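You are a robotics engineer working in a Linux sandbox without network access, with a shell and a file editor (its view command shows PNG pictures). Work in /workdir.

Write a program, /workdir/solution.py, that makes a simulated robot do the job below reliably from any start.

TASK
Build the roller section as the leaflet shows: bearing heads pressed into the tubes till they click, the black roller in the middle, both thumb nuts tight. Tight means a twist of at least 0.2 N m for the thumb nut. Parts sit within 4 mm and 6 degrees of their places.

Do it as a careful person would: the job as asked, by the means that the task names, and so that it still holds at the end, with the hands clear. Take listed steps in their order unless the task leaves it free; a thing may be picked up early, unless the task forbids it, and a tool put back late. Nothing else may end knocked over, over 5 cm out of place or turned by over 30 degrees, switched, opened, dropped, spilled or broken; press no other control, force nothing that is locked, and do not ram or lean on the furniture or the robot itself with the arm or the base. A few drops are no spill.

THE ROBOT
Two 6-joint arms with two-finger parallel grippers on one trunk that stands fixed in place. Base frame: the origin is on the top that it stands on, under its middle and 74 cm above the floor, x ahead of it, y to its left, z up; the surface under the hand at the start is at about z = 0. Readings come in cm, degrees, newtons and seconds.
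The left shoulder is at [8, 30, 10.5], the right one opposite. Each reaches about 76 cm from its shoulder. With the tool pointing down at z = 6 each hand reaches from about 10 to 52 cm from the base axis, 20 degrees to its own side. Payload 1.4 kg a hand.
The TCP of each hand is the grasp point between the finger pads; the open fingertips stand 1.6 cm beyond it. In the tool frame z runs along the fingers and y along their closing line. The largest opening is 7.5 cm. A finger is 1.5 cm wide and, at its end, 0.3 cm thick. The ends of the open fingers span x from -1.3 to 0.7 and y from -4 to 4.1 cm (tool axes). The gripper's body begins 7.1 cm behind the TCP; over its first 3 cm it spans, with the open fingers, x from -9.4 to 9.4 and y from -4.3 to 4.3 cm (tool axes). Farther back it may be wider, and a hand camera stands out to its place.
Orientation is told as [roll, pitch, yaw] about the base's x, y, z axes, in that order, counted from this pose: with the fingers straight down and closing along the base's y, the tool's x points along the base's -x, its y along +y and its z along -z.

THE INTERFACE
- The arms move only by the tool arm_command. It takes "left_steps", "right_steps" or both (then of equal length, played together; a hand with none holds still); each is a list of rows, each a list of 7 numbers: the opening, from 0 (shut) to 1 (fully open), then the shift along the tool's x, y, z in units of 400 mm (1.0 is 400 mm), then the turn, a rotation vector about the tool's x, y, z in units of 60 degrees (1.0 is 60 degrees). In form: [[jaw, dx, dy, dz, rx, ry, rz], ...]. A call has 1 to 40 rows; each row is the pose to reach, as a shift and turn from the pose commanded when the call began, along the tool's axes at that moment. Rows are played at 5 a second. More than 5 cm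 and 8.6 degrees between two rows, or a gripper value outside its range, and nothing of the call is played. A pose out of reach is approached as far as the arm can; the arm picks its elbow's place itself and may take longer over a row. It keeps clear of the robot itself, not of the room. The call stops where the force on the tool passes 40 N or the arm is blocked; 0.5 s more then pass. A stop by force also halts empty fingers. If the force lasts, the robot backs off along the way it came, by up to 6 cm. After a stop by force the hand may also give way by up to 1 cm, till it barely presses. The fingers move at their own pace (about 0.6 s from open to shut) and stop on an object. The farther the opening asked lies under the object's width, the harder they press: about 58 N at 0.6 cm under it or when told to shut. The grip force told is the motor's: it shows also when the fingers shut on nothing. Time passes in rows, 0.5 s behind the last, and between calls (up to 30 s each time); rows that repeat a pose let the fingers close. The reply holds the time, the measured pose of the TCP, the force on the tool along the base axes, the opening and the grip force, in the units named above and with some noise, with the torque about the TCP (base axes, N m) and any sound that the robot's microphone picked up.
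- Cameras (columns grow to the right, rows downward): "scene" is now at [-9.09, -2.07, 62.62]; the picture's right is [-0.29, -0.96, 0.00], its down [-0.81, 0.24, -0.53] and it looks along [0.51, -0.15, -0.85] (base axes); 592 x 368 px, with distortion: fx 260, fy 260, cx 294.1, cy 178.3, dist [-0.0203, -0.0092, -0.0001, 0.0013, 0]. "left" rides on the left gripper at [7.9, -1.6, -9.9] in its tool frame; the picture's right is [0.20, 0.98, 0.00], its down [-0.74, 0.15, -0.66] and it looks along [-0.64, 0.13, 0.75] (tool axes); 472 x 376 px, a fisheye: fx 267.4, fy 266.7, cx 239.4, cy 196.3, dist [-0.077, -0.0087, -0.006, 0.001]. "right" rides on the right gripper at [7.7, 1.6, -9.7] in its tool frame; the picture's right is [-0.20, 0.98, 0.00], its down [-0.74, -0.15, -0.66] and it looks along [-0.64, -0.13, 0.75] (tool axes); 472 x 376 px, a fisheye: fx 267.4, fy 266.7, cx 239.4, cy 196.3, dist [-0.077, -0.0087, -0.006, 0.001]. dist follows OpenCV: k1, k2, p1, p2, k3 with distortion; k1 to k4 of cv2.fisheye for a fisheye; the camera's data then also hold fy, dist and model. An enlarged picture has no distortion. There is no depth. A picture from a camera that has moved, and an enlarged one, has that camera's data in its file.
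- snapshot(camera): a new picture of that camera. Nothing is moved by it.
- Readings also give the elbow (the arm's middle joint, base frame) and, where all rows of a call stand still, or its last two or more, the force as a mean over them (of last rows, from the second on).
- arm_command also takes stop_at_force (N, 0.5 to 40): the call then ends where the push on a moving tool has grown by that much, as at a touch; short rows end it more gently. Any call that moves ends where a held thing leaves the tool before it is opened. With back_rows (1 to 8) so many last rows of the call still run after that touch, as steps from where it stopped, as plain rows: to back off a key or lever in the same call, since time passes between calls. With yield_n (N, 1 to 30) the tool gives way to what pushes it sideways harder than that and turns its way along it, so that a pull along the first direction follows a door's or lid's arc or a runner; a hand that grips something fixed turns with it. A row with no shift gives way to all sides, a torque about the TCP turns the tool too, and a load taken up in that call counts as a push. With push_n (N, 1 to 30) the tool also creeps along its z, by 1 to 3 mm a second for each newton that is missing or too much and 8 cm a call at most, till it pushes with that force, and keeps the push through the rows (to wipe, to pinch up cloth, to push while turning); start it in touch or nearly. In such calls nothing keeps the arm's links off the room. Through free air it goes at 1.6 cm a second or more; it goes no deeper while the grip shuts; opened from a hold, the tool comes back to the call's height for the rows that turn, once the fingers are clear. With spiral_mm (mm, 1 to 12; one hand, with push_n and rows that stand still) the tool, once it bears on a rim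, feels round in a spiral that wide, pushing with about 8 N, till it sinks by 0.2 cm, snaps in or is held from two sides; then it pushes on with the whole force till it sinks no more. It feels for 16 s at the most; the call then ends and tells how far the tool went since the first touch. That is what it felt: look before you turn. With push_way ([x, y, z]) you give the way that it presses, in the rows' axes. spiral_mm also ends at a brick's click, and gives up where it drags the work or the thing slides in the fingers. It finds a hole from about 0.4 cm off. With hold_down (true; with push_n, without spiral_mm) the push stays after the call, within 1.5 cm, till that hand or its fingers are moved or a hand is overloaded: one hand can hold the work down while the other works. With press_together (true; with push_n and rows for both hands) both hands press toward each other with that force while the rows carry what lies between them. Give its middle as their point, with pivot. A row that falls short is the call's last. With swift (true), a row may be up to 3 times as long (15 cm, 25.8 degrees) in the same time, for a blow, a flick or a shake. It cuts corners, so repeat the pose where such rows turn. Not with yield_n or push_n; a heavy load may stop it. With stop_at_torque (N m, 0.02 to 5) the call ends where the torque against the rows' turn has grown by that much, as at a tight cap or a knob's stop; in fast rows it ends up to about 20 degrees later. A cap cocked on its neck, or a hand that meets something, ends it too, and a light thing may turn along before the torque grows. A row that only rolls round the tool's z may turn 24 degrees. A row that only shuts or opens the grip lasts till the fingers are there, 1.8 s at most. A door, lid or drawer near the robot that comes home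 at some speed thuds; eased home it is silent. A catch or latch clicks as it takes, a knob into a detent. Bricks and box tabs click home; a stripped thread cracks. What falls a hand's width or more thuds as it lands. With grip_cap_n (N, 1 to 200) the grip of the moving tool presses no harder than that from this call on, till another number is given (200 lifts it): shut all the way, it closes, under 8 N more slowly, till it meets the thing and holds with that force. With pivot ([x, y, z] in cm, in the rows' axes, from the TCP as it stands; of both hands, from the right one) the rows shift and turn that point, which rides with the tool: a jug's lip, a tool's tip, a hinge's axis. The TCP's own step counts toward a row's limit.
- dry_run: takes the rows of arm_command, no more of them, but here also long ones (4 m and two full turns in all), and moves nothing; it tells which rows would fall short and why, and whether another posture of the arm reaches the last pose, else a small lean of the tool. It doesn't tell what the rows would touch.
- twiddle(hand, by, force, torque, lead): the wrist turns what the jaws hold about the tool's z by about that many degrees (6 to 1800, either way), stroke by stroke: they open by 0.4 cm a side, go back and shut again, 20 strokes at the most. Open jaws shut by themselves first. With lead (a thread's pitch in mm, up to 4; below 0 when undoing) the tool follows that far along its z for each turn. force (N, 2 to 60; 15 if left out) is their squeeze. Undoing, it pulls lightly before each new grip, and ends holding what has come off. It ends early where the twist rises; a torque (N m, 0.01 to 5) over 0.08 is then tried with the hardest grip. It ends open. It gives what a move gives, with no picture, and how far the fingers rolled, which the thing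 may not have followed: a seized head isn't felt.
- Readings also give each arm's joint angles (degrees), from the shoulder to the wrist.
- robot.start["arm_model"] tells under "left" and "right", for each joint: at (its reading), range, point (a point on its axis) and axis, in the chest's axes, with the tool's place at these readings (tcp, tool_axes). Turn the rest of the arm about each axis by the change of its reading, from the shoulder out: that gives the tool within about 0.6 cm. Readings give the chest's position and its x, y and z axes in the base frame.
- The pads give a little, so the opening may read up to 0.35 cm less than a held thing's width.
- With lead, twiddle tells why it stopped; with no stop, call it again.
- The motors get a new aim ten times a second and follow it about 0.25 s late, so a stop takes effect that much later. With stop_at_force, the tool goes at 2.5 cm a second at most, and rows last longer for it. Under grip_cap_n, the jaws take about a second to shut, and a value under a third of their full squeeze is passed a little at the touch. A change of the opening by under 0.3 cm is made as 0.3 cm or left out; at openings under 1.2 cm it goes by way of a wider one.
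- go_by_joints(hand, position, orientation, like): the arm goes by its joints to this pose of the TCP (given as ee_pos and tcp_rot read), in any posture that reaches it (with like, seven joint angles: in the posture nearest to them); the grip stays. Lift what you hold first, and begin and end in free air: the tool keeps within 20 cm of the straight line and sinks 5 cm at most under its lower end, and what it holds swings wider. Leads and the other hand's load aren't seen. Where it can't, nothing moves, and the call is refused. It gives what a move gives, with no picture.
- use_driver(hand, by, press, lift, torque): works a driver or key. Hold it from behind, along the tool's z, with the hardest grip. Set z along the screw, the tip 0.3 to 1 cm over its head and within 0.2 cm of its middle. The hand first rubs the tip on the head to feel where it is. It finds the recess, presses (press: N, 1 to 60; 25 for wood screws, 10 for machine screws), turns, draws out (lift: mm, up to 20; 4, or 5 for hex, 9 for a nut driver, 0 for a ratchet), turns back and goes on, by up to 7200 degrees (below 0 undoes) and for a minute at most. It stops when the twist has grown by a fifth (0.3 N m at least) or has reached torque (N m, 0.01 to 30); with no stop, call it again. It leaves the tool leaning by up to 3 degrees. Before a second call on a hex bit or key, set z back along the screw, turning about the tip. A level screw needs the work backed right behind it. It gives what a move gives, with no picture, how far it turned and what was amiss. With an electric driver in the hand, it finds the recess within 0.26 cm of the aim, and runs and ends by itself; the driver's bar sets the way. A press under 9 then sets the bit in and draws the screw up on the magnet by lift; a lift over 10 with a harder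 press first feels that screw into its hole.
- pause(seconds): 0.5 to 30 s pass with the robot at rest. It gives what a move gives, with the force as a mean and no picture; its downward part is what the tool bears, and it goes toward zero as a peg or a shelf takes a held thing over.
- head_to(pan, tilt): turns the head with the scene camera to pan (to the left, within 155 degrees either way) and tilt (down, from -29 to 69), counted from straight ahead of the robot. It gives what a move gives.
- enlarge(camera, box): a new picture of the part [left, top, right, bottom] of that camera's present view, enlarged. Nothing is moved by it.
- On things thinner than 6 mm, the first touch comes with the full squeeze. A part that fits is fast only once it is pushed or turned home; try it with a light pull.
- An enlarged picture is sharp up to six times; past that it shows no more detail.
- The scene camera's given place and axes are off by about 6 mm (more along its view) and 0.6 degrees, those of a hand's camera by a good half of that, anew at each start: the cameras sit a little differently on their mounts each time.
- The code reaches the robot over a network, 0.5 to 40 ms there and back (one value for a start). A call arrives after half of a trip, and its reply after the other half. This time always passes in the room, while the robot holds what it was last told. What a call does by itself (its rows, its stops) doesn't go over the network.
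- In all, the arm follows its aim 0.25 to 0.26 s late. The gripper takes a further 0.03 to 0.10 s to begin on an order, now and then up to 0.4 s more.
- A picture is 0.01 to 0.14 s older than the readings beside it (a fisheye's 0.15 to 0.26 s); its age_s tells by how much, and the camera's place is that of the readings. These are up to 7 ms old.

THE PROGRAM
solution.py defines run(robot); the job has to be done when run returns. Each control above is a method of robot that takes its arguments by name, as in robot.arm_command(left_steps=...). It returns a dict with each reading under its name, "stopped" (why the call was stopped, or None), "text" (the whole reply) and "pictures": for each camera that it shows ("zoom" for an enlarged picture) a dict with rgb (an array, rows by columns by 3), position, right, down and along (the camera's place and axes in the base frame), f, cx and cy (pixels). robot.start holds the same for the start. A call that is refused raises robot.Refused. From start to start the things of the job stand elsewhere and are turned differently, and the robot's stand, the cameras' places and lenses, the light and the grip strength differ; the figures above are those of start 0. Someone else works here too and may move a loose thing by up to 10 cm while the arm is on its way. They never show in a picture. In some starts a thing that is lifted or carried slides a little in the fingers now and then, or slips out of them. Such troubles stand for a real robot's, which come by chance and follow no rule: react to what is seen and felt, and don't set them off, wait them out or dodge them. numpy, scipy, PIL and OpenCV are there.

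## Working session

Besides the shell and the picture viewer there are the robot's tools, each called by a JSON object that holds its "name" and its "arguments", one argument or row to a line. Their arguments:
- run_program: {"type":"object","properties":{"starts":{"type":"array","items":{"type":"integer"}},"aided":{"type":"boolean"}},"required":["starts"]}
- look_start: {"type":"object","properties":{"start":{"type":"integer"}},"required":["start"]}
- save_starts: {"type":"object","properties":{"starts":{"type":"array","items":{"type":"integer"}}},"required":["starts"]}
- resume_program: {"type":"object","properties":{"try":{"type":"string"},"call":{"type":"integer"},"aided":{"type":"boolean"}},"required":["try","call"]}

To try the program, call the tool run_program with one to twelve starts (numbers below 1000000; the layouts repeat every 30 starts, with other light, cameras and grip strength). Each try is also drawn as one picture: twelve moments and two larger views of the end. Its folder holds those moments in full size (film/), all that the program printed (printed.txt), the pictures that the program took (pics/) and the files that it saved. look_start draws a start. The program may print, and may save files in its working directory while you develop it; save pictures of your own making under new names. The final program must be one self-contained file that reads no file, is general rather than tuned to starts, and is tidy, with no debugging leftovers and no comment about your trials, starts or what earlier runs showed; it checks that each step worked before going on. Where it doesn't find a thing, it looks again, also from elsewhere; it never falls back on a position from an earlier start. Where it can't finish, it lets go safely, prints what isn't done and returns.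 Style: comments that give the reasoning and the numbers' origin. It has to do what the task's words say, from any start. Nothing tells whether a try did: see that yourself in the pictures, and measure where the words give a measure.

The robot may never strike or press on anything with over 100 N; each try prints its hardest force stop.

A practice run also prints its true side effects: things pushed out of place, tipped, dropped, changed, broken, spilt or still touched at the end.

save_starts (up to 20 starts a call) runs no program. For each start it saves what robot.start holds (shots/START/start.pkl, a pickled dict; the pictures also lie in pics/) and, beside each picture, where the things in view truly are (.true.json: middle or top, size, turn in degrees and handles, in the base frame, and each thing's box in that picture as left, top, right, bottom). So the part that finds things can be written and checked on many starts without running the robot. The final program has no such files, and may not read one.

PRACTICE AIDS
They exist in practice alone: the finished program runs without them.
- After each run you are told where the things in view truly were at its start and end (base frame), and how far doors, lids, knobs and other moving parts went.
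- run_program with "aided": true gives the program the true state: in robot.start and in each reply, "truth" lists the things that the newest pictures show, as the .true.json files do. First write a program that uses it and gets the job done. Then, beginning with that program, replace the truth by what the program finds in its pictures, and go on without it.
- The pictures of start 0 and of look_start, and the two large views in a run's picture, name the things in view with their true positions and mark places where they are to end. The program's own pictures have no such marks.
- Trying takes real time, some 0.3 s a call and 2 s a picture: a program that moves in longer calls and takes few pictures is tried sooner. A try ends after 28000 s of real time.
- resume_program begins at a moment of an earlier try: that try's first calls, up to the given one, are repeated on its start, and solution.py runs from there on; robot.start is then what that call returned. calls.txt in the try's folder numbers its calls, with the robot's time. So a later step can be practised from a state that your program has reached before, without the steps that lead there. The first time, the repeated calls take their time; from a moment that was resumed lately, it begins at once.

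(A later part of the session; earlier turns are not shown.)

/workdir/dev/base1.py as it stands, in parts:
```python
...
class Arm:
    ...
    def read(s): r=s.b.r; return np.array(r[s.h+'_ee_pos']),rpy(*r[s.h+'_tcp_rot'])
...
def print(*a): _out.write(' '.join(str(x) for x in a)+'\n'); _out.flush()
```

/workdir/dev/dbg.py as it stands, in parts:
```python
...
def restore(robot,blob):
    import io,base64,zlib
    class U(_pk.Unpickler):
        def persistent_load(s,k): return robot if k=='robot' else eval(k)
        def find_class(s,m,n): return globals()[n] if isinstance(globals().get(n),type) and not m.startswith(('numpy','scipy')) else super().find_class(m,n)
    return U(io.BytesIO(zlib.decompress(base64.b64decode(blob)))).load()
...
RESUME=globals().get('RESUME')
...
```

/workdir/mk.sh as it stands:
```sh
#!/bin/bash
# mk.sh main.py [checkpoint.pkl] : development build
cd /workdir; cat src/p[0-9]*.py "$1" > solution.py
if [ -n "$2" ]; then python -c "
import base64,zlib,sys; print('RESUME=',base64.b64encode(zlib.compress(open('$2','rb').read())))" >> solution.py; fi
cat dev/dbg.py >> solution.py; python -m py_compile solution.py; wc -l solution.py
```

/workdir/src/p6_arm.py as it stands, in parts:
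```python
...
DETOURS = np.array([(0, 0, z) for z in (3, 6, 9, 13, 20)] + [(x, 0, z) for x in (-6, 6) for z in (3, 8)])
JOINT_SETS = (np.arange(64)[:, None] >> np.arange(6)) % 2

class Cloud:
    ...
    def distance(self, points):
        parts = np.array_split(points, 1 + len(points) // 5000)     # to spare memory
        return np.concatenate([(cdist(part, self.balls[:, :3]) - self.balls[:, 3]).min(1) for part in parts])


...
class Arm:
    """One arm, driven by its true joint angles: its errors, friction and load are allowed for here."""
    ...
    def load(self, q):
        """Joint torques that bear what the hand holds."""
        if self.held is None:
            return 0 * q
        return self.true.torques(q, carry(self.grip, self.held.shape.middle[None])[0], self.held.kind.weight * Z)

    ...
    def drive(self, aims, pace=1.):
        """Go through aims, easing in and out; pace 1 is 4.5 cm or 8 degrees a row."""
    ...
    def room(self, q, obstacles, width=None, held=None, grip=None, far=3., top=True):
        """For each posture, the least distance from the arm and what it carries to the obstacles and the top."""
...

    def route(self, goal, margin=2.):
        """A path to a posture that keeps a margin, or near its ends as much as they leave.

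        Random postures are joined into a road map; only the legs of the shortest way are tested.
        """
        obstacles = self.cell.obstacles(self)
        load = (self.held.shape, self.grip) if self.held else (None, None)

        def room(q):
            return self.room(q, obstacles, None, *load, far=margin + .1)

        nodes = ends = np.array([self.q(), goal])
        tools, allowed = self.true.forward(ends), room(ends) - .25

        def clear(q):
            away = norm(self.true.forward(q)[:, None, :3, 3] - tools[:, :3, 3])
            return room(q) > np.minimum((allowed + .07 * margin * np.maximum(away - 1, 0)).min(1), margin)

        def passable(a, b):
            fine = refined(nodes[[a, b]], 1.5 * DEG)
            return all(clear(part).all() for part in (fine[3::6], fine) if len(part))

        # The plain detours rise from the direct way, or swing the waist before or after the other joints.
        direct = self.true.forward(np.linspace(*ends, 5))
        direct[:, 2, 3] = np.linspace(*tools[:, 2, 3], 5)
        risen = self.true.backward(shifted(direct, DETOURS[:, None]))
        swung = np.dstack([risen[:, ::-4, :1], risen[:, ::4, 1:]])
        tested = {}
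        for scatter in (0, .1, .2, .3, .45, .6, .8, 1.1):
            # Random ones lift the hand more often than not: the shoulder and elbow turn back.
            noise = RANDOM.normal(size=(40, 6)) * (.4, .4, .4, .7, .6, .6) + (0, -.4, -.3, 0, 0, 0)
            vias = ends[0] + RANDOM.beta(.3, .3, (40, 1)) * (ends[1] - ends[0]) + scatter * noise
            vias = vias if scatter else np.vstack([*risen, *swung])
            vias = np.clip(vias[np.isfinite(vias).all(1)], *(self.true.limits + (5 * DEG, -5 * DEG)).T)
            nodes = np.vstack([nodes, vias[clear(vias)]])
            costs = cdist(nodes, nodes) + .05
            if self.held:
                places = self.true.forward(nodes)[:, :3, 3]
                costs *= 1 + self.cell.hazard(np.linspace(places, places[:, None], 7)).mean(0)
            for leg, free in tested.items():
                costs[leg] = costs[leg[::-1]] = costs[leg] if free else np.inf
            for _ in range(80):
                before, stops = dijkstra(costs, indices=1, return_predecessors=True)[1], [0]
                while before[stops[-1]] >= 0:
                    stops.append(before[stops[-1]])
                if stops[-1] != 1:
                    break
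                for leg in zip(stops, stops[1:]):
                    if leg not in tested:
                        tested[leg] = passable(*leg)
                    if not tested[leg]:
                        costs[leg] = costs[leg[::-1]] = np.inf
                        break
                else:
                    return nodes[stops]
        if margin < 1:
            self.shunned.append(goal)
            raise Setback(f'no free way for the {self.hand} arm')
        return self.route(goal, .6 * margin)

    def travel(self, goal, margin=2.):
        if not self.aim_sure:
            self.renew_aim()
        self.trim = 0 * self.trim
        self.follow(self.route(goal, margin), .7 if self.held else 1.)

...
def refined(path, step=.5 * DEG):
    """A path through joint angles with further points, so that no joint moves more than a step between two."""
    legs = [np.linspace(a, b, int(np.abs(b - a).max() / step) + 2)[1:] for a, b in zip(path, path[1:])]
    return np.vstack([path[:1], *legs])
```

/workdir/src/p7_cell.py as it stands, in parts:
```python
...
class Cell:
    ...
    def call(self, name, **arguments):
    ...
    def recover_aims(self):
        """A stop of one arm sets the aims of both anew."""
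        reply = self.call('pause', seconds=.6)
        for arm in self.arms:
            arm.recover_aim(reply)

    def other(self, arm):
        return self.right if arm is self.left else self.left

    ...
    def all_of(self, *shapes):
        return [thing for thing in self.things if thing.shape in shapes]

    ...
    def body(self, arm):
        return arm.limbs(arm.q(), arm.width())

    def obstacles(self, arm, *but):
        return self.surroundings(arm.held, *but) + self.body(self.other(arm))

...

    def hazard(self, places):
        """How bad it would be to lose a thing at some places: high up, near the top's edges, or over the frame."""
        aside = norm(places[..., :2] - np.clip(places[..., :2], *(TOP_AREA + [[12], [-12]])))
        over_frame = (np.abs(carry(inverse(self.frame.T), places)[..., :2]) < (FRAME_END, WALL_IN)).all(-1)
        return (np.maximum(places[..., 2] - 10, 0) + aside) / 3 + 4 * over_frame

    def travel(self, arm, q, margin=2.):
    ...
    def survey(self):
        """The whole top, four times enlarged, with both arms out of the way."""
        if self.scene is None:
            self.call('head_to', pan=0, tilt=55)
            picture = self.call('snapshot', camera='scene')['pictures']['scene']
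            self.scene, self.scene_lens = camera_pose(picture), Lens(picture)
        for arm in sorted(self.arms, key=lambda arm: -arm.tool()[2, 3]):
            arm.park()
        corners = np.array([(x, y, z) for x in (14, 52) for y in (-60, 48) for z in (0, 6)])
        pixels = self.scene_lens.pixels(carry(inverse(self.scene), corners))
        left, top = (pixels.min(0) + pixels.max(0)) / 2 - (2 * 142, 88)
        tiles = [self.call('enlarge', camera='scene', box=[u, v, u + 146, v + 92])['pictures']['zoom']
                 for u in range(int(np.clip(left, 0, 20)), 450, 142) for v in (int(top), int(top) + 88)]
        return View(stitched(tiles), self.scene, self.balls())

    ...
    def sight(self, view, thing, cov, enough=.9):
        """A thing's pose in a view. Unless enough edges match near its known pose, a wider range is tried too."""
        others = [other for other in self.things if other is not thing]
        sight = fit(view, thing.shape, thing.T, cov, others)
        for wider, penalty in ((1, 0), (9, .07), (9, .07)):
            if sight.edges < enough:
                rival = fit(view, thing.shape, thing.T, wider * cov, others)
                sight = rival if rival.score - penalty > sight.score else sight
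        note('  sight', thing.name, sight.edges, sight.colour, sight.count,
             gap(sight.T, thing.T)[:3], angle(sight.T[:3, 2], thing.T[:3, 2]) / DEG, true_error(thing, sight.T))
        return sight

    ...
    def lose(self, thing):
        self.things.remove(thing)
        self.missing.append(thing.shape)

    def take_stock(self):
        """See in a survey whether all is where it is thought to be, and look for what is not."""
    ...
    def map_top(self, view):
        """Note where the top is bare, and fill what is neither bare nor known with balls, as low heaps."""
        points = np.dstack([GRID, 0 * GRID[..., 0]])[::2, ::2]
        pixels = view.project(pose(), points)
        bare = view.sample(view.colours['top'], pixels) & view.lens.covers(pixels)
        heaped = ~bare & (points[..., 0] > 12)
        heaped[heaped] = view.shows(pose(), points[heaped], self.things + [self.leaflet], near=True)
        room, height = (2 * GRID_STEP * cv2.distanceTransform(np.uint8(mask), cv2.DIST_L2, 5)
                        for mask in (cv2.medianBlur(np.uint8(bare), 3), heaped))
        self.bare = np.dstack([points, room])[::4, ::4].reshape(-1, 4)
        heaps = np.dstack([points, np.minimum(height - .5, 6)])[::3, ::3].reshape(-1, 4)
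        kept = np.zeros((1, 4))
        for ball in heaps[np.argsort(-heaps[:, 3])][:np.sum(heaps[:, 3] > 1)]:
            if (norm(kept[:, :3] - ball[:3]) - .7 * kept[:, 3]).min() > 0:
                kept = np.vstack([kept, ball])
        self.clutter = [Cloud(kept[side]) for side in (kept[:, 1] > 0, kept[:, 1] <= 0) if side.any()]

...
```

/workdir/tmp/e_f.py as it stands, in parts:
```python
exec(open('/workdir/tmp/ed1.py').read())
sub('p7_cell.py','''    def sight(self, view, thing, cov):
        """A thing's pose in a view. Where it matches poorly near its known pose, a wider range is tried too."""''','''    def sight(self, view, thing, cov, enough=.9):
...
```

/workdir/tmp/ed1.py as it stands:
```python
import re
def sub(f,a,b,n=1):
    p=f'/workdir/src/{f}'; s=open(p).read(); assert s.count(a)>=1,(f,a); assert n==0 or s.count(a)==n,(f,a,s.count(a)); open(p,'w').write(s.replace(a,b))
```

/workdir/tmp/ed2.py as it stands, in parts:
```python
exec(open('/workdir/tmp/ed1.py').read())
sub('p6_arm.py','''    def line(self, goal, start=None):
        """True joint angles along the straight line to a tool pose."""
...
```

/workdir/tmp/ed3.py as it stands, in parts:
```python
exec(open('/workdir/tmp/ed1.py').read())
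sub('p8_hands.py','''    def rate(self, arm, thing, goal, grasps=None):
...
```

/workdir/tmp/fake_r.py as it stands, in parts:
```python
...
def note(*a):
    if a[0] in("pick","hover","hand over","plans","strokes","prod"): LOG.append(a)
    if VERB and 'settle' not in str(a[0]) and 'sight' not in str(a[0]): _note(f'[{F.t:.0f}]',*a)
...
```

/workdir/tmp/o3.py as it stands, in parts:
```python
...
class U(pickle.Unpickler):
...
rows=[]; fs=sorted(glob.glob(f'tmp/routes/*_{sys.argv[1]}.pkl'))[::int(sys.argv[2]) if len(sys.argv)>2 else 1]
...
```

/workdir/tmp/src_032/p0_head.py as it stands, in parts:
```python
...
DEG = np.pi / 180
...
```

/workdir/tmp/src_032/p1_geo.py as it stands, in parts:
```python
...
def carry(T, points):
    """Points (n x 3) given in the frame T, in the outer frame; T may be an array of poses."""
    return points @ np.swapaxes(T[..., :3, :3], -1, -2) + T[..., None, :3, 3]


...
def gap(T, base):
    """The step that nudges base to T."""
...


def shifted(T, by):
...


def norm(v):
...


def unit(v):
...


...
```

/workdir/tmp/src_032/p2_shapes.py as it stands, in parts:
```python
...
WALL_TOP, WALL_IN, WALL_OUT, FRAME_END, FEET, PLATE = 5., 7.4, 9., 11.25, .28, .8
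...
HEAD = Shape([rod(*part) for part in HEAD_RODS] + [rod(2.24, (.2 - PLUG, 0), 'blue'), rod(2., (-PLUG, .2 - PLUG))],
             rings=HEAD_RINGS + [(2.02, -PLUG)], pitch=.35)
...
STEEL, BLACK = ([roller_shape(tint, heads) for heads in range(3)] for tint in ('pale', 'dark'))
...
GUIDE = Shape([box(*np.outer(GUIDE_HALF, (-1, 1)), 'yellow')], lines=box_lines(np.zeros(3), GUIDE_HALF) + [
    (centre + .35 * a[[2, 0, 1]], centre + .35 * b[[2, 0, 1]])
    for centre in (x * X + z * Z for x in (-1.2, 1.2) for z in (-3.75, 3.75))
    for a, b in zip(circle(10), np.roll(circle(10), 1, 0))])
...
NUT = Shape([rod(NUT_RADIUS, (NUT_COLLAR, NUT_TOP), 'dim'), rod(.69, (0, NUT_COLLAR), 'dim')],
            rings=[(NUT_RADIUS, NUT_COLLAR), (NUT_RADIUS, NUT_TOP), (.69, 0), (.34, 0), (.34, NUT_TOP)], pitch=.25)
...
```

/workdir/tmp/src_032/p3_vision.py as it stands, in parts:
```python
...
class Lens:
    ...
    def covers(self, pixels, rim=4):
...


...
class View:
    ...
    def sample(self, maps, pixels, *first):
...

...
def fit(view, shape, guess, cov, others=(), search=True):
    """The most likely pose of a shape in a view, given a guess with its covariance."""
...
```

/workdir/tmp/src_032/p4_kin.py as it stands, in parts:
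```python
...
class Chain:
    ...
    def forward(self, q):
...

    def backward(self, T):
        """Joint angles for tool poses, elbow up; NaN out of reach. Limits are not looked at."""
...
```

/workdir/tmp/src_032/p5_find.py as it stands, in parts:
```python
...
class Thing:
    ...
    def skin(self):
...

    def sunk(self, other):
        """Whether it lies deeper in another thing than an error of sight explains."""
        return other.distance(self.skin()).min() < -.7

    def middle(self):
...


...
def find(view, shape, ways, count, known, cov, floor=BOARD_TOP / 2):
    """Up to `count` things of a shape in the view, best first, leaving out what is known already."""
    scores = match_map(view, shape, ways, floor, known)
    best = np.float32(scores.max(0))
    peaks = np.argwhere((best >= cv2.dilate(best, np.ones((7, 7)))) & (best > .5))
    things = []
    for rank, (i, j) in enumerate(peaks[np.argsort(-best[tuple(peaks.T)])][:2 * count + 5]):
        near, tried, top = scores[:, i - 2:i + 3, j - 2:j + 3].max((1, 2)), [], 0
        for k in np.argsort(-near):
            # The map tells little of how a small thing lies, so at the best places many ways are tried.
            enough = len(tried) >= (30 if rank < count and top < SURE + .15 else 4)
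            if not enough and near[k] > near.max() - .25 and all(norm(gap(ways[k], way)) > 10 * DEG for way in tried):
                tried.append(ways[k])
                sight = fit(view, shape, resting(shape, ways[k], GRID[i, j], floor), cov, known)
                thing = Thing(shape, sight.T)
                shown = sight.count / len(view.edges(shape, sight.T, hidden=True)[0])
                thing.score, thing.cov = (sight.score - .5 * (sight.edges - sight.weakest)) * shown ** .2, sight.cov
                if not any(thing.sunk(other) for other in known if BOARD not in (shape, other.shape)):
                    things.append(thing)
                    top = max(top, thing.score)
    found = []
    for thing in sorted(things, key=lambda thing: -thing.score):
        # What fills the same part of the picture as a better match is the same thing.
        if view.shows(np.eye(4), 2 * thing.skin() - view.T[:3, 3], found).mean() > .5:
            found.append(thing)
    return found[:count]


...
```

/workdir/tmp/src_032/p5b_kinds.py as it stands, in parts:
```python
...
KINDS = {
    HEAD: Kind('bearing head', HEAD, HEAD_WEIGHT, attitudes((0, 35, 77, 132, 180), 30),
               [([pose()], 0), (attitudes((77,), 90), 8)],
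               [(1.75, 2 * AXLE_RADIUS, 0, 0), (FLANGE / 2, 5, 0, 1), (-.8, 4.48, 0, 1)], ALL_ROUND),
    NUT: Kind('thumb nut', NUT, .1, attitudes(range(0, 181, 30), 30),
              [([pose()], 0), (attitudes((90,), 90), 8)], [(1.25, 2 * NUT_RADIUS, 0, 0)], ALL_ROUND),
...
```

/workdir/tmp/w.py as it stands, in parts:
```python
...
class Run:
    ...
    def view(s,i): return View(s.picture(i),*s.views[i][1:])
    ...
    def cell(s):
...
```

```bash
cd /workdir && export OMP_NUM_THREADS=1 && python - <<'E'
exec(open('/workdir/tmp/ed1.py').read())
sub('p6_arm.py','''        risen = self.true.backward(shifted(direct, DETOURS[:, None]))
''','''        detours = shifted(direct, DETOURS[:, None])
        if self.held:
            corners = carry(self.cell.frame.T, ROUND_FRAME)
            detours = np.vstack([detours, shifted(direct, corners[:, None] - direct[:, :3, 3])])
        risen = self.true.backward(detours)
''')
sub('p6_arm.py','''JOINT_SETS =''','''ROUND_FRAME = np.array([(x * (FRAME_END + 3), y * (WALL_OUT + 1), 12) for x in (-1, 1) for y in (-1, 1)])
JOINT_SETS =''')
E
python tmp/o4.py L | cut -c1-200
```

```text
0_0058_L.pkl thumb nut 14.990411222596546 0.04018977999999951 [-11.  30.   7.] [ 3. -9. 12.]
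0_0063_L.pkl thumb nut 0.0 0.07367754999999931 [-13.  41.   6.] [-13.  41.   9.] [-4.  8. 13.]
10_0074_L.pkl steel tube nan 9.087481567000001 [ 2. 21.  8.] [-3. 10. 12.] [-14.  10.  12.] [-20.   5.  13.] [-15.  -2.  12.]
10_0077_L.pkl steel tube nan 5.394167857999999 [-16.  -2.  11.] [-15.  -2.  13.] [-15.   6.   9.] [-14.   9.  12.] [-7. 22. 11.] [ 4. 21. 10.] [ 2. 21.  7.]
10_0132_L.pkl thumb nut 10.330882828430427 0.06030464999999907 [ 2. 35.  7.] [-10.  15.  10.] [-14. -10.  12.] [ 3. -8. 12.]
10_0138_L.pkl thumb nut 0.0 0.036420769999999436 [-8. 43.  8.] [-4.  8. 13.]
12_0210_L.pkl steel tube nan 3.625823509 [-1. 20.  8.] [-1. 20. 11.] [-14.  10.  12.] [-22.   2.  14.] [-16.  -5.  12.]
12_0226_L.pkl black tube nan 4.333543839000001 [-9. 21.  8.] [-14.  10.  12.] [-17.   2.  12.] [-16.  -5.  12.]
12_0268_L.pkl thumb nut 15.594635114583511 0.04128672000000222 [-3. 39.  7.] [ 3. -8. 12.]
12_0274_L.pkl thumb nut 0.0 0.033578329999997436 [10. 33.  7.] [-4.  8. 13.]
13_0205_L.pkl thumb nut 14.674611908778797 0.03384556999999688 [-38. -10.   8.] [ 3. -8. 12.]
13_0211_L.pkl thumb nut 0.9638925724224112 0.04502955999999614 [-32. -13.   7.] [-10.   8.  12.] [-4.  8. 12.]
17_0280_L.pkl thumb nut 15.3797610305623 0.0596505000000036 [-9. 30.  7.] [ 4. 25. 12.] [ 3. -8. 12.]
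17_0285_L.pkl thumb nut 0.0 0.06639902999999947 [-17.  38.   6.] [-7. 27. 13.] [-4.  8. 13.]
2_0127_L.pkl thumb nut 15.021580949031403 0.03736918999999972 [-6. 34.  7.] [-5. 24. 11.] [ 3. -8. 12.]
2_0132_L.pkl thumb nut 0.0 0.05345211000000205 [ 2. 47.  6.] [-4. 47.  9.] [-14.  10.  12.] [-14.   6.  19.]
2_0135_L.pkl thumb nut 0.0 0.08215696999999977 [-13.   4.  19.] [-14.  10.  12.] [-14.  10.  12.] [-4.  8. 12.]
4_0199_L.pkl thumb nut 15.08869837674288 0.03899409999999648 [-4. 34.  7.] [-3. 25. 11.] [ 3. -8. 12.]
4_0204_L.pkl thumb nut 0.0 0.030070370000004232 [-7. 41.  8.] [-4.  8. 12.]
7_0003_L.pkl steel tube nan 2.599901679999988 [11. 23.  8.] [14. 20. 12.] [-11.  26.  10.] [-12.   6.  14.] [-15.   3.  11.]
7_0061_L.pkl thumb nut 16.02351476991747 0.04584779999999 [ 7. 33.  7.] [ 4. 25. 12.] [-19. -10.  12.] [ 4. -8. 12.]
7_0067_L.pkl thumb nut 0.0 0.04431836999999916 [19. 36.  7.] [19. 36. 10.] [-4.  9. 12.]
209 zmax over mean out len nodes cpu room
10 [12.    0.02 10.35  0.    1.15  2.    0.05  1.73  0.  ]
50 [14.19  1.83 11.82  0.    2.58  4.    0.19  2.36  0.96]
75 [18.62  3.04 13.69  0.    3.19  5.    0.34  3.   15.02]
90 [20.36  6.35 16.19  0.    3.61  6.    0.44  3.   15.47]
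97 [21.87  6.84 18.61  0.    3.99  6.    0.57  3.   15.82]
100 [23.15  8.   19.69  0.77  5.09  7.    9.09  3.   16.02]
mean [15.61  2.41 12.6   0.01  2.37  3.96  0.33  2.4   6.95]
```

```bash
cd /workdir && export OMP_NUM_THREADS=1 && python - <<'E'
exec(open('/workdir/tmp/ed1.py').read())
sub('p6_arm.py','''self.cell.hazard(np.linspace''','''self.cell.hazard(self.held, np.linspace''')
sub('p7_cell.py','''def hazard(self, places):''','''def hazard(self, thing, places):''')
sub('p7_cell.py','''+ 4 * over_frame
''','''+ over_frame * (20 if thing.shape is NUT else 2)
''')
E
python tmp/o4.py L | cut -c1-200
```

```text
0_0058_L.pkl thumb nut 14.693069837192812 0.039852559999999926 [-11.  30.   7.] [-14. -10.  12.] [ 3. -9. 12.]
0_0063_L.pkl thumb nut 0.0 0.05937751999999996 [-13.  41.   6.] [-13.  41.   9.] [-4.  8. 13.]
10_0074_L.pkl steel tube nan 9.531613667 [ 2. 21.  8.] [-14.  14.  11.] [-14.  10.  12.] [-21.  -1.  15.] [-15.  -2.  12.]
10_0077_L.pkl steel tube nan 10.749204337000002 [-16.  -2.  11.] [-22.  -1.  14.] [-14.  10.  12.] [-14.  14.  10.] [-6. 12. 10.] [ 2. 21.  7.]
10_0132_L.pkl thumb nut 10.330882828430427 0.06223772999999966 [ 2. 35.  7.] [-10.  15.  10.] [-14. -10.  12.] [ 3. -8. 12.]
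10_0138_L.pkl thumb nut 0.0 0.038417949999995926 [-8. 43.  8.] [-4.  8. 13.]
12_0210_L.pkl steel tube nan 9.282449858 [-1. 20.  8.] [-14.  10.  12.] [-17.  -2.  11.] [-19.  -6.  12.] [-16.  -5.  12.]
12_0226_L.pkl black tube nan 3.6142635989999974 [-9. 21.  8.] [-9. 17.  9.] [-14.  10.  12.] [-24.   1.  15.] [-16.  -5.  12.]
12_0268_L.pkl thumb nut 17.610312119818644 0.06531216000000484 [-3. 39.  7.] [-3. 39. 10.] [-17. -11.  12.] [ 3. -8. 12.]
12_0274_L.pkl thumb nut 0.0 0.03469113999999962 [10. 33.  7.] [-4.  8. 13.]
13_0205_L.pkl thumb nut 14.674611908778797 0.03774583000000575 [-38. -10.   8.] [ 3. -8. 12.]
13_0211_L.pkl thumb nut 0.9638925724224112 0.050663239999998666 [-32. -13.   7.] [-10.   8.  12.] [-4.  8. 12.]
17_0225_L.pkl steel tube nan 5.562029568999996 [-1. 22.  7.] [-7. 21. 10.] [-14.  10.  12.] [-14. -10.  12.] [-17. -18.   9.]
17_0228_L.pkl steel tube nan 4.912956797999996 [-17. -17.   8.] [-20. -15.   9.] [-14. -10.  12.] [-14.  17.  12.] [-6. 22. 11.] [-1. 22.  7.]
17_0280_L.pkl thumb nut 0.0 0.11184545999999784 [-9. 30.  7.] [-14.  10.  12.] [-14. -10.  12.] [ 3. -8. 12.]
17_0285_L.pkl thumb nut 0.0 0.06936731999999779 [-17.  38.   6.] [-7. 27. 13.] [-4.  8. 13.]
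2_0127_L.pkl thumb nut 0.0 0.04667610999999283 [-6. 34.  7.] [11. 13. 13.] [ 14. -10.  12.] [ 3. -8. 12.]
2_0132_L.pkl thumb nut 0.0 0.056885340000008 [ 2. 47.  6.] [-4. 47.  9.] [-14.  10.  12.] [-14.   6.  19.]
2_0135_L.pkl thumb nut 0.0 0.08619389999999783 [-13.   4.  19.] [-14.  10.  12.] [-14.  10.  12.] [-4.  8. 12.]
4_0199_L.pkl thumb nut 7.668824200424313 0.06613400000000524 [-4. 34.  7.] [-17.  -5.  12.] [-14. -10.  12.] [ 3. -8. 12.]
4_0204_L.pkl thumb nut 0.0 0.036495549999997934 [-7. 41.  8.] [-4.  8. 12.]
7_0003_L.pkl steel tube nan 5.273953898000002 [11. 23.  8.] [ 1. 17. 12.] [-14.  10.  12.] [-15.   3.  11.]
7_0061_L.pkl thumb nut 16.02351476991747 0.056653749999995284 [ 7. 33.  7.] [ 4. 25. 12.] [-19. -10.  12.] [ 4. -8. 12.]
7_0067_L.pkl thumb nut 0.0 0.05152511000000004 [19. 36.  7.] [19. 36. 10.] [-4.  9. 12.]
209 zmax over mean out len nodes cpu room
10 [12.    0.02 10.21  0.    1.14  3.    0.05  1.71  0.  ]
50 [14.11  1.76 11.82  0.    2.59  4.    0.2   2.32  0.  ]
75 [18.6   3.   13.69  0.    3.17  5.    0.35  3.   10.33]
90 [20.31  6.01 16.19  0.    3.59  6.    0.53  3.   15.23]
97 [21.47  6.82 18.6   0.    3.93  6.    2.93  3.   16.85]
100 [23.08  8.   18.84  5.42  4.71  7.   10.75  3.   17.61]
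mean [15.47  2.27 12.59  0.03  2.35  3.94  0.46  2.37  4.82]
```

```bash
cd /workdir && export OMP_NUM_THREADS=1 && python - <<'E'
exec(open('/workdir/tmp/ed1.py').read())
sub('p6_arm.py','''                places = self.true.forward(nodes)[:, :3, 3]
                costs *= 1 + self.cell.hazard(self.held, np.linspace(places, places[:, None], 7)).mean(0)
''','''                costs *= 1 + np.mean([self.cell.hazard(self.held, self.true.forward(q)[..., :3, 3])
                                      for q in np.linspace(nodes, nodes[:, None], 7)], 0)
''')
E
python tmp/o4.py L | cut -c1-200
```

```text
0_0058_L.pkl thumb nut 2.2084910834347573 0.08244564999999948 [-11.  30.   7.] [ 8. 12. 13.] [ 14. -10.  12.] [ 3. -9. 12.]
0_0063_L.pkl thumb nut 0.0 0.11365919999999985 [-13.  41.   6.] [-2. 37. 11.] [-4.  8. 13.]
10_0074_L.pkl steel tube nan 11.764096667 [ 2. 21.  8.] [-6. 12. 11.] [-14.  10.  12.] [-20.   5.  13.] [-15.  -2.  12.]
10_0077_L.pkl steel tube nan 12.472536927000004 [-16.  -2.  11.] [-21.  -1.  13.] [-14.  10.  12.] [ 0. 10. 14.] [ 2. 21.  7.]
10_0132_L.pkl thumb nut 0.0 0.09385432999999921 [ 2. 35.  7.] [-14.  10.  12.] [-14. -10.  12.] [ 3. -8. 12.]
10_0138_L.pkl thumb nut 0.0 0.0699030000000036 [-8. 43.  8.] [-4.  8. 13.]
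12_0210_L.pkl steel tube nan 7.0179266479999995 [-1. 20.  8.] [-7. 21. 11.] [-14.  10.  11.] [-14.  10.  12.] [-22.  -5.  15.] [-16.  -5.  12.]
12_0226_L.pkl black tube nan 3.4127933589999984 [-9. 21.  8.] [-20.  17.  12.] [-14.  -2.  13.] [-15.  -3.  12.] [-16.  -5.  12.]
12_0268_L.pkl thumb nut 0.0 0.08813972999999464 [-3. 39.  7.] [-18.  10.  10.] [-14. -10.  12.] [ 3. -8. 12.]
12_0274_L.pkl thumb nut 0.0 0.04773695000000089 [10. 33.  7.] [-4.  8. 13.]
13_0205_L.pkl thumb nut 0.0 0.06357118000000384 [-38. -10.   8.] [-15. -15.  10.] [ 3. -8. 12.]
13_0211_L.pkl thumb nut 2.775038030151782 0.059188390000002755 [-32. -13.   7.] [-27.  -1.  12.] [-4.  8. 12.]
17_0225_L.pkl steel tube nan 6.937544838000001 [-1. 22.  7.] [-7. 21. 10.] [-14.  10.  12.] [-14. -10.  12.] [-17. -18.   9.]
17_0228_L.pkl steel tube nan 6.626965287999994 [-17. -17.   8.] [-14. -10.  12.] [-14.  10.  12.] [-7. 22. 10.] [-1. 22.  7.]
17_0280_L.pkl thumb nut 0.0 0.10711591000000453 [-9. 30.  7.] [-14.  10.  12.] [-14. -10.  12.] [ 3. -8. 12.]
17_0285_L.pkl thumb nut 0.0 0.1115353400000032 [-17.  38.   6.] [-12.  33.  11.] [-4.  8. 13.]
2_0127_L.pkl thumb nut 4.6514164773891515 0.07430376000000649 [-6. 34.  7.] [-5. 24. 11.] [ 14. -10.  12.] [ 3. -8. 12.]
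2_0132_L.pkl thumb nut 0.0 0.09296014999999613 [ 2. 47.  6.] [-4. 47.  9.] [-14.  10.  12.] [-14.   6.  19.]
2_0135_L.pkl thumb nut 0.0 0.09451622899999279 [-13.   4.  19.] [-14.  10.  12.] [-14.  10.  12.] [-4.  8. 12.]
4_0199_L.pkl thumb nut 3.3950007333747676 0.07695910999999 [-4. 34.  7.] [-3. 25. 11.] [ 14. -10.  12.] [ 3. -8. 12.]
4_0204_L.pkl thumb nut 0.0 0.06681691000000001 [-7. 41.  8.] [-4.  8. 12.]
7_0003_L.pkl steel tube nan 4.826201799000003 [11. 23.  8.] [11. 21. 11.] [-5. 21. 11.] [-14.  10.  12.] [-16.   3.  12.] [-15.   3.  11.]
7_0061_L.pkl thumb nut 0.0 0.07833766999999625 [ 7. 33.  7.] [-14.  10.  12.] [-14. -10.  12.] [ 4. -8. 12.]
7_0067_L.pkl thumb nut 0.0 0.07595355000000836 [19. 36.  7.] [19. 36. 10.] [-4.  9. 12.]
209 zmax over mean out len nodes cpu room
10 [12.    0.03 10.24  0.    1.14  3.    0.08  1.7   0.  ]
50 [14.08  1.74 11.68  0.    2.59  4.    0.23  2.32  0.  ]
75 [18.6   3.   13.65  0.    3.19  5.    0.41  2.97  0.  ]
90 [20.31  6.   16.13  0.    3.59  6.    0.61  3.    3.02]
97 [21.47  6.78 18.6   0.    3.91  6.    2.77  3.    4.05]
100 [22.64  8.   18.82  5.4   4.89  7.   12.47  3.    4.65]
mean [15.41  2.2  12.48  0.08  2.35  3.99  0.52  2.37  0.77]
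```

```bash
cd /workdir && export OMP_NUM_THREADS=1 && cat > tmp/o5.py <<'E'
exec(open('/workdir/tmp/o3.py').read().split('rows=[]')[0])
import inspect
src=open('src/p6_arm.py').read(); body=src[src.index('    def route('):src.index('    def travel(')]
import textwrap; body=textwrap.dedent(body).replace('return nodes[stops]','return nodes[stops],len(tested),scatter,margin')
for label,a,b in (('now','',''),('sq.3','cdist(nodes, nodes) + .05','cdist(nodes, nodes) * (1 + .3 * cdist(nodes, nodes)) + .05'),('sq1','cdist(nodes, nodes) + .05','cdist(nodes, nodes) * (1 + cdist(nodes, nodes)) + .1'))[int(sys.argv[1]):int(sys.argv[2])]:
    exec(body.replace(a,b)); Arm.route=route; rows=[]
    for f in sorted(glob.glob('tmp/routes/*_L.pkl')):
        arm,goal,margin=U(open(f,'rb')).load(); t=time.process_time(); p,n,sc,m=arm.route(goal,margin); t=time.process_time()-t
        P=arm.true.forward(refined(p))[:,:3,3]; d=unit(np.diff(p,axis=0)); 
        rows.append((P[:,2].max(),norm(np.diff(p,axis=0)).sum(),len(p),n,sc,margin-m,t))
    A=np.array(rows); print(label,'zmax len nodes tested scatter dmargin cpu'); print(np.percentile(A,(50,90,97,100),axis=0),A.mean(0))
E
python tmp/o5.py 0 1 > tmp/a.txt & python tmp/o5.py 1 3; wait; cat tmp/a.txt
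```

```text
sq.3 zmax len nodes tested scatter dmargin cpu
[[ 14.19   2.58   4.    15.     0.     0.     0.16]
 [ 20.31   3.59   6.    41.2    0.     0.     0.36]
 [ 21.47   3.84   6.    65.56   0.     0.     0.51]
 [ 22.64   4.78   7.   570.     0.8    0.8    6.81]] [15.63  2.34  4.37 21.9   0.    0.    0.25]
sq1 zmax len nodes tested scatter dmargin cpu
[[14.5   2.58  5.    9.    0.    0.    0.12]
 [20.33  3.61  6.   25.    0.    0.    0.24]
 [21.47  3.84  7.   40.    0.    0.    0.32]
 [22.64  4.78  8.   82.    0.    0.    0.48]] [15.84  2.34  5.01 12.92  0.    0.    0.15]
now zmax len nodes tested scatter dmargin cpu
[[ 14.08   2.59   4.    23.     0.     0.     0.22]
 [ 20.31   3.59   6.    68.4    0.     0.     0.57]
 [ 21.47   3.91   6.    91.08   0.     0.     2.61]
 [ 22.64   4.89   7.   638.     1.1    0.8   12.91]] [15.41  2.35  3.99 38.67  0.02  0.02  0.51]
```

```bash
cd /workdir && export OMP_NUM_THREADS=1 && python - <<'E'
exec(open('/workdir/tmp/ed1.py').read())
sub('p6_arm.py','''            costs = cdist(nodes, nodes) + .05
''','''            costs = (cdist(nodes, nodes) + .5) ** 2 - .15       # long legs are seldom free, so short ones come first
''')
E
cat > tmp/o6.py <<'E'
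exec(open('/workdir/tmp/o3.py').read().split('rows=[]')[0])
rows=[]
for f in sorted(glob.glob(f'tmp/routes/*_{sys.argv[1]}.pkl'))[::int(sys.argv[2])]:
    a,goal,margin=U(open(f,'rb')).load(); t=time.process_time(); p=a.route(goal,margin); t=time.process_time()-t
    got=[]; a.command=lambda aims,swift=False: got.append(aims); a.aim=p[0]; a.within_limits=lambda x:x
    a.drive(refined(p),.7 if a.held else 1.); r=np.vstack([p[0],got[0],p[-1],p[-1]])
    q=np.stack([np.interp(np.arange(0,len(r)-1,.25),np.arange(len(r)),c) for c in r.T],1)
    for _ in range(2):
        for i in range(1,len(q)): q[i]=q[i-1]+(q[i]-q[i-1])*(1-np.exp(-.05/.11))
    load=(a.held.shape,a.grip) if a.held else (None,None); ob=a.cell.obstacles(a); fine=refined(p,1.5*DEG)
    P,Q=(a.true.forward(x)[:,:3,3] for x in (refined(p),q))
    r0,r1=(a.room(x,ob,None,*load) for x in (fine,q)); far=(norm(Q-P[0])>4)&(norm(Q-P[-1])>4)
    rows.append((P[:,2].max(),len(p),len(r),t,cdist(Q,P).min(1).max(),r0.min(),r1.min(),r1.min()-r0.min(),r1[far].min(initial=3)))
A=np.array(rows); print('zmax nodes rows cpu cut room simroom diff farroom'); print(np.percentile(A,(0,3,10,50,90,97,100),axis=0))
E
python tmp/o6.py L 1 > tmp/a.txt & python tmp/o6.py E 2; wait; cat tmp/a.txt
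```

```text
zmax nodes rows cpu cut room simroom diff farroom
[[ 8.36  2.    7.    0.01  0.05  0.53  0.53 -0.25  1.46]
 [11.06  2.    8.    0.02  0.09  1.54  1.54 -0.02  2.38]
 [11.32  3.    8.    0.02  0.13  1.64  1.64 -0.    2.88]
 [15.31  5.   26.    0.04  0.23  2.65  2.59  0.    3.  ]
 [21.42  6.   31.    0.05  0.91  3.    3.    0.01  3.  ]
 [22.89  7.   34.    0.07  1.    3.    3.    0.01  3.  ]
 [26.63  8.   39.    0.08  1.15  3.    3.    0.03  3.  ]]
zmax nodes rows cpu cut room simroom diff farroom
[[10.64  2.   13.    0.05  0.13  0.69  0.66 -0.14  0.66]
 [10.95  3.24 14.    0.06  0.17  0.76  0.72 -0.07  0.9 ]
 [12.    4.   15.    0.07  0.24  0.8   0.8  -0.02  1.24]
 [14.5   5.   23.    0.12  0.52  0.93  0.92  0.    2.14]
 [20.33  6.   38.    0.24  0.89  1.97  1.98  0.01  3.  ]
 [21.47  7.   41.    0.33  0.95  3.    3.    0.02  3.  ]
 [22.64  8.   51.    0.51  1.01  3.    3.    0.02  3.  ]]
```

```bash
cd /workdir && export OMP_NUM_THREADS=1 && cat > tmp/o5.py <<'E'
exec(open('/workdir/tmp/o3.py').read().split('rows=[]')[0])
src=open('src/p6_arm.py').read(); body=src[src.index('    def route('):src.index('    def travel(')]
import textwrap; body=textwrap.dedent(body).replace('return nodes[stops]','return nodes[stops],len(tested),scatter,margin')
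for k in sys.argv[2:]:
    exec(body.replace('.07 * margin',k)); Arm.route=route; rows=[]
    for f in sorted(glob.glob(f'tmp/routes/*_{sys.argv[1]}.pkl')):
        arm,goal,margin=U(open(f,'rb')).load(); t=time.process_time(); p,n,sc,m=arm.route(goal,margin); t=time.process_time()-t
        q=refined(p,1.5*DEG); P=arm.true.forward(q)[:,:3,3]; load=(arm.held.shape,arm.grip) if arm.held else (None,None)
        far=(norm(P-P[0])>4)&(norm(P-P[-1])>4)
        rows.append((P[:,2].max(),norm(np.diff(p,axis=0)).sum(),len(p),n,sc,margin-m,t,-arm.room(q[far],arm.cell.obstacles(arm),None,*load).min(initial=3)))
    A=np.array(rows); print(k,'zmax len nodes tested scatter dmargin cpu -farroom'); print(np.percentile(A,(50,90,97,100),axis=0),A.mean(0))
E
python tmp/o5.py L ".07*margin" ".12*margin" > tmp/a.txt & python tmp/o5.py L ".09*margin**2" ; python tmp/o5.py E ".09*margin**2"; wait; cat tmp/a.txt
```

```text
.09*margin**2 zmax len nodes tested scatter dmargin cpu -farroom
[[14.62  2.58  5.   11.    0.    0.    0.15 -2.31]
 [21.62  3.61  6.   42.    0.    0.    0.33 -2.02]
 [23.02  3.92  7.   48.    0.    0.    0.4  -1.87]
 [23.44  4.78  8.   68.    0.    0.    0.51 -1.75]] [16.48  2.38  5.11 17.25  0.    0.    0.18 -2.43]
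.09*margin**2 zmax len nodes tested scatter dmargin cpu -farroom
[[15.32  2.64  5.    4.    0.    0.    0.04 -3.  ]
 [21.43  3.1   6.    8.5   0.    0.    0.06 -3.  ]
 [22.94  3.3   7.   11.    0.    0.    0.07 -2.54]
 [26.63  3.95  8.   14.    0.    0.    0.12 -2.07]] [16.09  2.31  4.96  4.79  0.    0.    0.04 -2.97]
.07*margin zmax len nodes tested scatter dmargin cpu -farroom
[[14.5   2.58  5.    9.    0.    0.    0.13 -2.1 ]
 [20.33  3.61  6.   25.    0.    0.    0.25 -1.28]
 [21.47  3.84  7.   40.    0.    0.    0.36 -1.08]
 [22.64  4.78  8.   82.    0.    0.    0.54 -1.01]] [15.84  2.34  5.01 12.92  0.    0.    0.15 -2.11]
.12*margin zmax len nodes tested scatter dmargin cpu -farroom
[[14.5   2.58  5.    9.    0.    0.    0.12 -2.18]
 [21.47  3.61  6.   31.2   0.    0.    0.27 -1.61]
 [22.64  3.92  7.   46.76  0.    0.    0.36 -1.43]
 [23.44  4.78  8.   68.    0.    0.    0.48 -1.33]] [16.11  2.35  5.   14.46  0.    0.    0.16 -2.25]
```

```bash
cd /workdir && export OMP_NUM_THREADS=1 && python - <<'E'
exec(open('/workdir/tmp/ed1.py').read())
sub('p6_arm.py','''(allowed + .07 * margin * np.maximum(away - 1, 0))''','''(allowed + growth * np.maximum(away - 1, 0))''')
sub('p6_arm.py','''        tools, allowed = self.true.forward(ends), room(ends) - .25
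''','''        tools, allowed, growth = self.true.forward(ends), room(ends) - .25, min(.09 * margin ** 2, .4)
''')
sub('p6_arm.py','''(cdist(nodes, nodes) + .5) ** 2 - .15       # long''','''(cdist(nodes, nodes) + .4) ** 2     # long''')
sub('p7_cell.py','''        others = [other for other in self.things if other is not thing]
        sight = fit(view, thing.shape, thing.T, cov, others)
        for wider, penalty in ((1, 0), (9, .07), (9, .07)):
            if sight.edges < enough:
                rival = fit(view, thing.shape, thing.T, wider * cov, others)
                sight = rival if rival.score - penalty > sight.score else sight
''','''        def merit(match):       # the farther off, the likelier a chance match
            return match.score - .15 * min(norm(gap(match.T, thing.T)[:3]), 1.5)

        others = [other for other in self.things if other is not thing]
        sight = fit(view, thing.shape, thing.T, cov, others)
        for wider in (1, 9, 9):
            if sight.edges < enough:
                sight = max(sight, fit(view, thing.shape, thing.T, wider * cov, others), key=merit)
''')
sub('p5_find.py','''    def sunk(self, other):
        """Whether it lies deeper in another thing than an error of sight explains."""
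        return other.distance(self.skin()).min() < -.7
''','''    def clashes(self, other):
        """Whether it lies in the very place of a twin, or deeper in a thing than an error of sight explains."""
        return (other.shape is self.shape and norm(self.middle() - other.middle()) < 1.5
                or other.distance(self.skin()).min() < -.7)
''')
sub('p5_find.py','thing.sunk(other)','thing.clashes(other)')
sub('p7_cell.py','''        """The whole top, four times enlarged, with both arms out of the way."""
''','''        """The top, four times enlarged, with both arms out of the way; if a part is lost, also right before the robot."""
''')
sub('p7_cell.py','''        tiles = [self.call('enlarge', camera='scene', box=[u, v, u + 146, v + 92])['pictures']['zoom']
                 for u in range(int(np.clip(left, 0, 20)), 450, 142) for v in (int(top), int(top) + 88)]
''','''        rows = 3 if self.frame and any(shape in KINDS for shape in self.missing) else 2
        tiles = [self.call('enlarge', camera='scene', box=[u, v, u + 146, v + 92])['pictures']['zoom']
                 for u in range(int(np.clip(left, 0, 20)), 450, 142)
                 for v in np.minimum(int(top) + 88 * np.arange(rows), self.scene_lens.size[1] - 92).tolist()]
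''')
sub('p7_cell.py','''        bare = view.sample(view.colours['top'], pixels) & view.lens.covers(pixels)
        heaped = ~bare & (points[..., 0] > 12)
''','''        ahead = points[..., 0] > 12        # of the arms' feet
        bare = view.sample(view.colours['top'], pixels) & view.lens.covers(pixels) & ahead
        heaped = ~bare & ahead
''')
E
grep -n "sunk" src/*.py tmp/f3.py; grep "enlarge" runs/032_start43/calls.txt | head -3; python - <<'E'
exec(open('/workdir/tmp/w.py').read())
for s in (32,35,37,38,39,42,43,45,47,49):
    R=Run(f'032_start{s}'); print(s,[a['box'] for n,a,r in R.log if n=='enlarge'][:2],R.views[0][1][:3,3])
E
python tmp/o6.py L 1
```

```text
7 11.5 s enlarge
8 11.5 s enlarge
9 11.5 s enlarge
32 [[20, 98, 166, 190], [20, 186, 166, 278]] [-8.47 -0.01 62.97]
35 [[20, 98, 166, 190], [20, 186, 166, 278]] [-8.45  0.02 62.98]
37 [[20, 99, 166, 191], [20, 187, 166, 279]] [-8.45 -0.01 62.99]
38 [[20, 98, 166, 190], [20, 186, 166, 278]] [-8.46  0.01 62.97]
39 [[20, 99, 166, 191], [20, 187, 166, 279]] [-8.46 -0.01 62.97]
42 [[20, 98, 166, 190], [20, 186, 166, 278]] [-8.46  0.   62.98]
43 [[20, 100, 166, 192], [20, 188, 166, 280]] [-8.45 -0.   62.99]
45 [[20, 99, 166, 191], [20, 187, 166, 279]] [-8.46 -0.02 62.97]
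47 [[20, 98, 166, 190], [20, 186, 166, 278]] [-8.46  0.01 62.97]
49 [[20, 99, 166, 191], [20, 187, 166, 279]] [-8.45  0.   62.99]
zmax nodes rows cpu cut room simroom diff farroom
[[10.76  2.   12.    0.05  0.13  0.69  0.69 -0.1   1.66]
 [10.98  3.   14.    0.06  0.17  0.76  0.76 -0.06  1.81]
 [12.49  4.   15.    0.07  0.28  0.8   0.8  -0.02  2.01]
 [14.55  5.   23.    0.13  0.63  0.96  0.93  0.    2.33]
 [21.63  6.   38.    0.33  0.9   1.97  1.98  0.01  3.  ]
 [22.92  7.   41.    0.38  0.95  3.    3.    0.02  3.  ]
 [23.44  7.   51.    0.51  1.07  3.    3.    0.02  3.  ]]
```

```bash
cd /workdir && cat > dev/x12.py <<'E'
def run(robot):
    c=restore(robot,RESUME); c.__class__=Job; c.right.opening=0; c.recover_aims(); c.heard=''
    c.lose(min(c.all_of(STEEL[0]),key=lambda t:t.T[0,3]))
    c.take_stock(); note([ (t.name,t.middle()) for t in c.things],len(c.missing))
    c.missing+=[NUT,HEAD,GUIDE,BLACK[0],STEEL[1],STEEL[2]]; c.take_stock()
E
./mk.sh dev/x12.py runs/032_start43/ck80.pkl
```

```text
2416 solution.py
```

{"name": "resume_program", "arguments": {
  "try": "032_start43",
  "call": 104,
  "aided": true
}}

```text
start 43: the program ran to its end; ended at 211 s after 29 calls; force stops 0; side effects: bed head11 is still touched; picture: runs/033_start43/film.png
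truly, at the start (base frame, cm): roller frame middle [37.2, -6.7, 4.4], turned -1.0 degrees; steel roller tube middle [40.5, 16.0, 3.7], turned 1.0 degrees; rubber roller tube middle [24.5, 15.6, 3.7], turned 1.0 degrees; steel roller tube middle [32.5, 15.8, 3.7], turned 1.0 degrees; side guide middle [32.0, -41.0, 2.4], turned -87.0 degrees; side guide middle [39.5, -47.4, 2.4], turned 95.0 degrees; bearing head middle [39.1, -25.6, 3.1], turned 93.0 degrees; bearing head middle [39.6, -33.3, 3.1], turned 93.0 degrees; bearing head middle [31.1, -26.0, 3.1], turned 93.0 degrees; bearing head middle [31.6, -33.8, 3.1], turned 93.0 degrees; bearing head middle [22.0, -25.2, 3.1], turned -42.0 degrees; bearing head middle [23.6, -34.3, 3.1], turned 93.0 degrees; thumb nut middle [27.9, 31.6, 2.1], turned -12.0 degrees; thumb nut middle [24.9, 26.1, 2.1], turned 91.0 degrees; tube board middle [32.1, 21.3, 1.8], turned -89.0 degrees; bearing board middle [31.2, -35.8, 0.6], turned -87.0 degrees
truly, at the end (base frame, cm): roller frame middle [37.2, -6.7, 4.4], turned -1.0 degrees; steel roller tube middle [40.5, 16.0, 3.7], turned 1.0 degrees; rubber roller tube middle [24.5, 15.6, 3.7], turned 1.0 degrees; steel roller tube middle [9.8, -17.2, 2.5], turned -136.0 degrees; side guide middle [32.0, -41.0, 2.4], turned -87.0 degrees; side guide middle [39.5, -47.4, 2.4], turned 95.0 degrees; bearing head middle [39.1, -25.6, 3.1], turned 93.0 degrees; bearing head middle [39.6, -33.3, 3.1], turned 93.0 degrees; bearing head middle [31.1, -26.0, 3.1], turned 93.0 degrees; bearing head middle [-2.8, -65.8, 10.5], turned 3.0 degrees; bearing head middle [22.0, -25.2, 3.1], turned -42.0 degrees; bearing head middle [23.6, -34.3, 3.1], turned 93.0 degrees; thumb nut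 middle [27.9, 31.6, 2.1], turned -12.0 degrees; thumb nut middle [24.9, 26.1, 2.1], turned 91.0 degrees; orange wiper middle [30.2, 45.7, 1.9], its own corners [[20.3, 43.6, 2.6], [21.5, 51.3, 0.1], [40.1, 55.6, 0.1], [27.3, 41.2, 1.0]], 28% lying open
```

```bash
cd /workdir && grep -v "sight" runs/033_start43/out.txt | cut -c1-200; python -c "
import cv2,glob
f=sorted(glob.glob('runs/033_start43/survey*.png'))[0]; im=cv2.imread(f); print(im.shape); cv2.imwrite('tmp/m.png',cv2.resize(im,None,fx=.5,fy=.5,interpolation=cv2.INTER_AREA))"
```

```text
[17|199] found steel tube 1.01 [  8.89 -17.7    2.4 ] err[-0.91 -0.5  -0.1 ] t90
[17|199] found bearing head 0.65 [57.97 49.46  2.9 ] err[18.87 75.06 -0.2 ] t0
[17|199] [('frame', array([36.4 , -7.19,  4.49])), ('frame', array([36.75, 28.78,  3.04])), ('black tube', array([23.79, 15.22,  3.75])), ('steel tube', array([39.84, 15.55,  3.72])), ('side guide', a
[29|199] found black tube 0.86 [39.78 15.53  3.79] err[15.28 -0.07  0.09] t90
[29|199] found steel tube 0.51 [53.28 52.29  2.82] err[12.78 36.29 -0.88] t90
[29|199] found steel tube 0.73 [31.98 12.39  3.98] err[-8.52 -3.61  0.28] t90
[29|199] found side guide 0.69 [ 39.25 -48.78   1.39] err[-0.25 -1.38 -1.01] t0
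[29|199] found bearing head 0.70 [57.79 49.47  2.83] err[18.69 75.07 -0.27] t0
[29|199] found bearing head 0.69 [48.12 47.08  3.07] err[ 9.02 72.68 -0.03] t0
[29|199] found thumb nut 0.91 [23.48 25.2   3.76] err[-1.42 -0.9   1.66] t0
[29|199] real 76.16 cpu 45.74
(919, 1978, 3)
```

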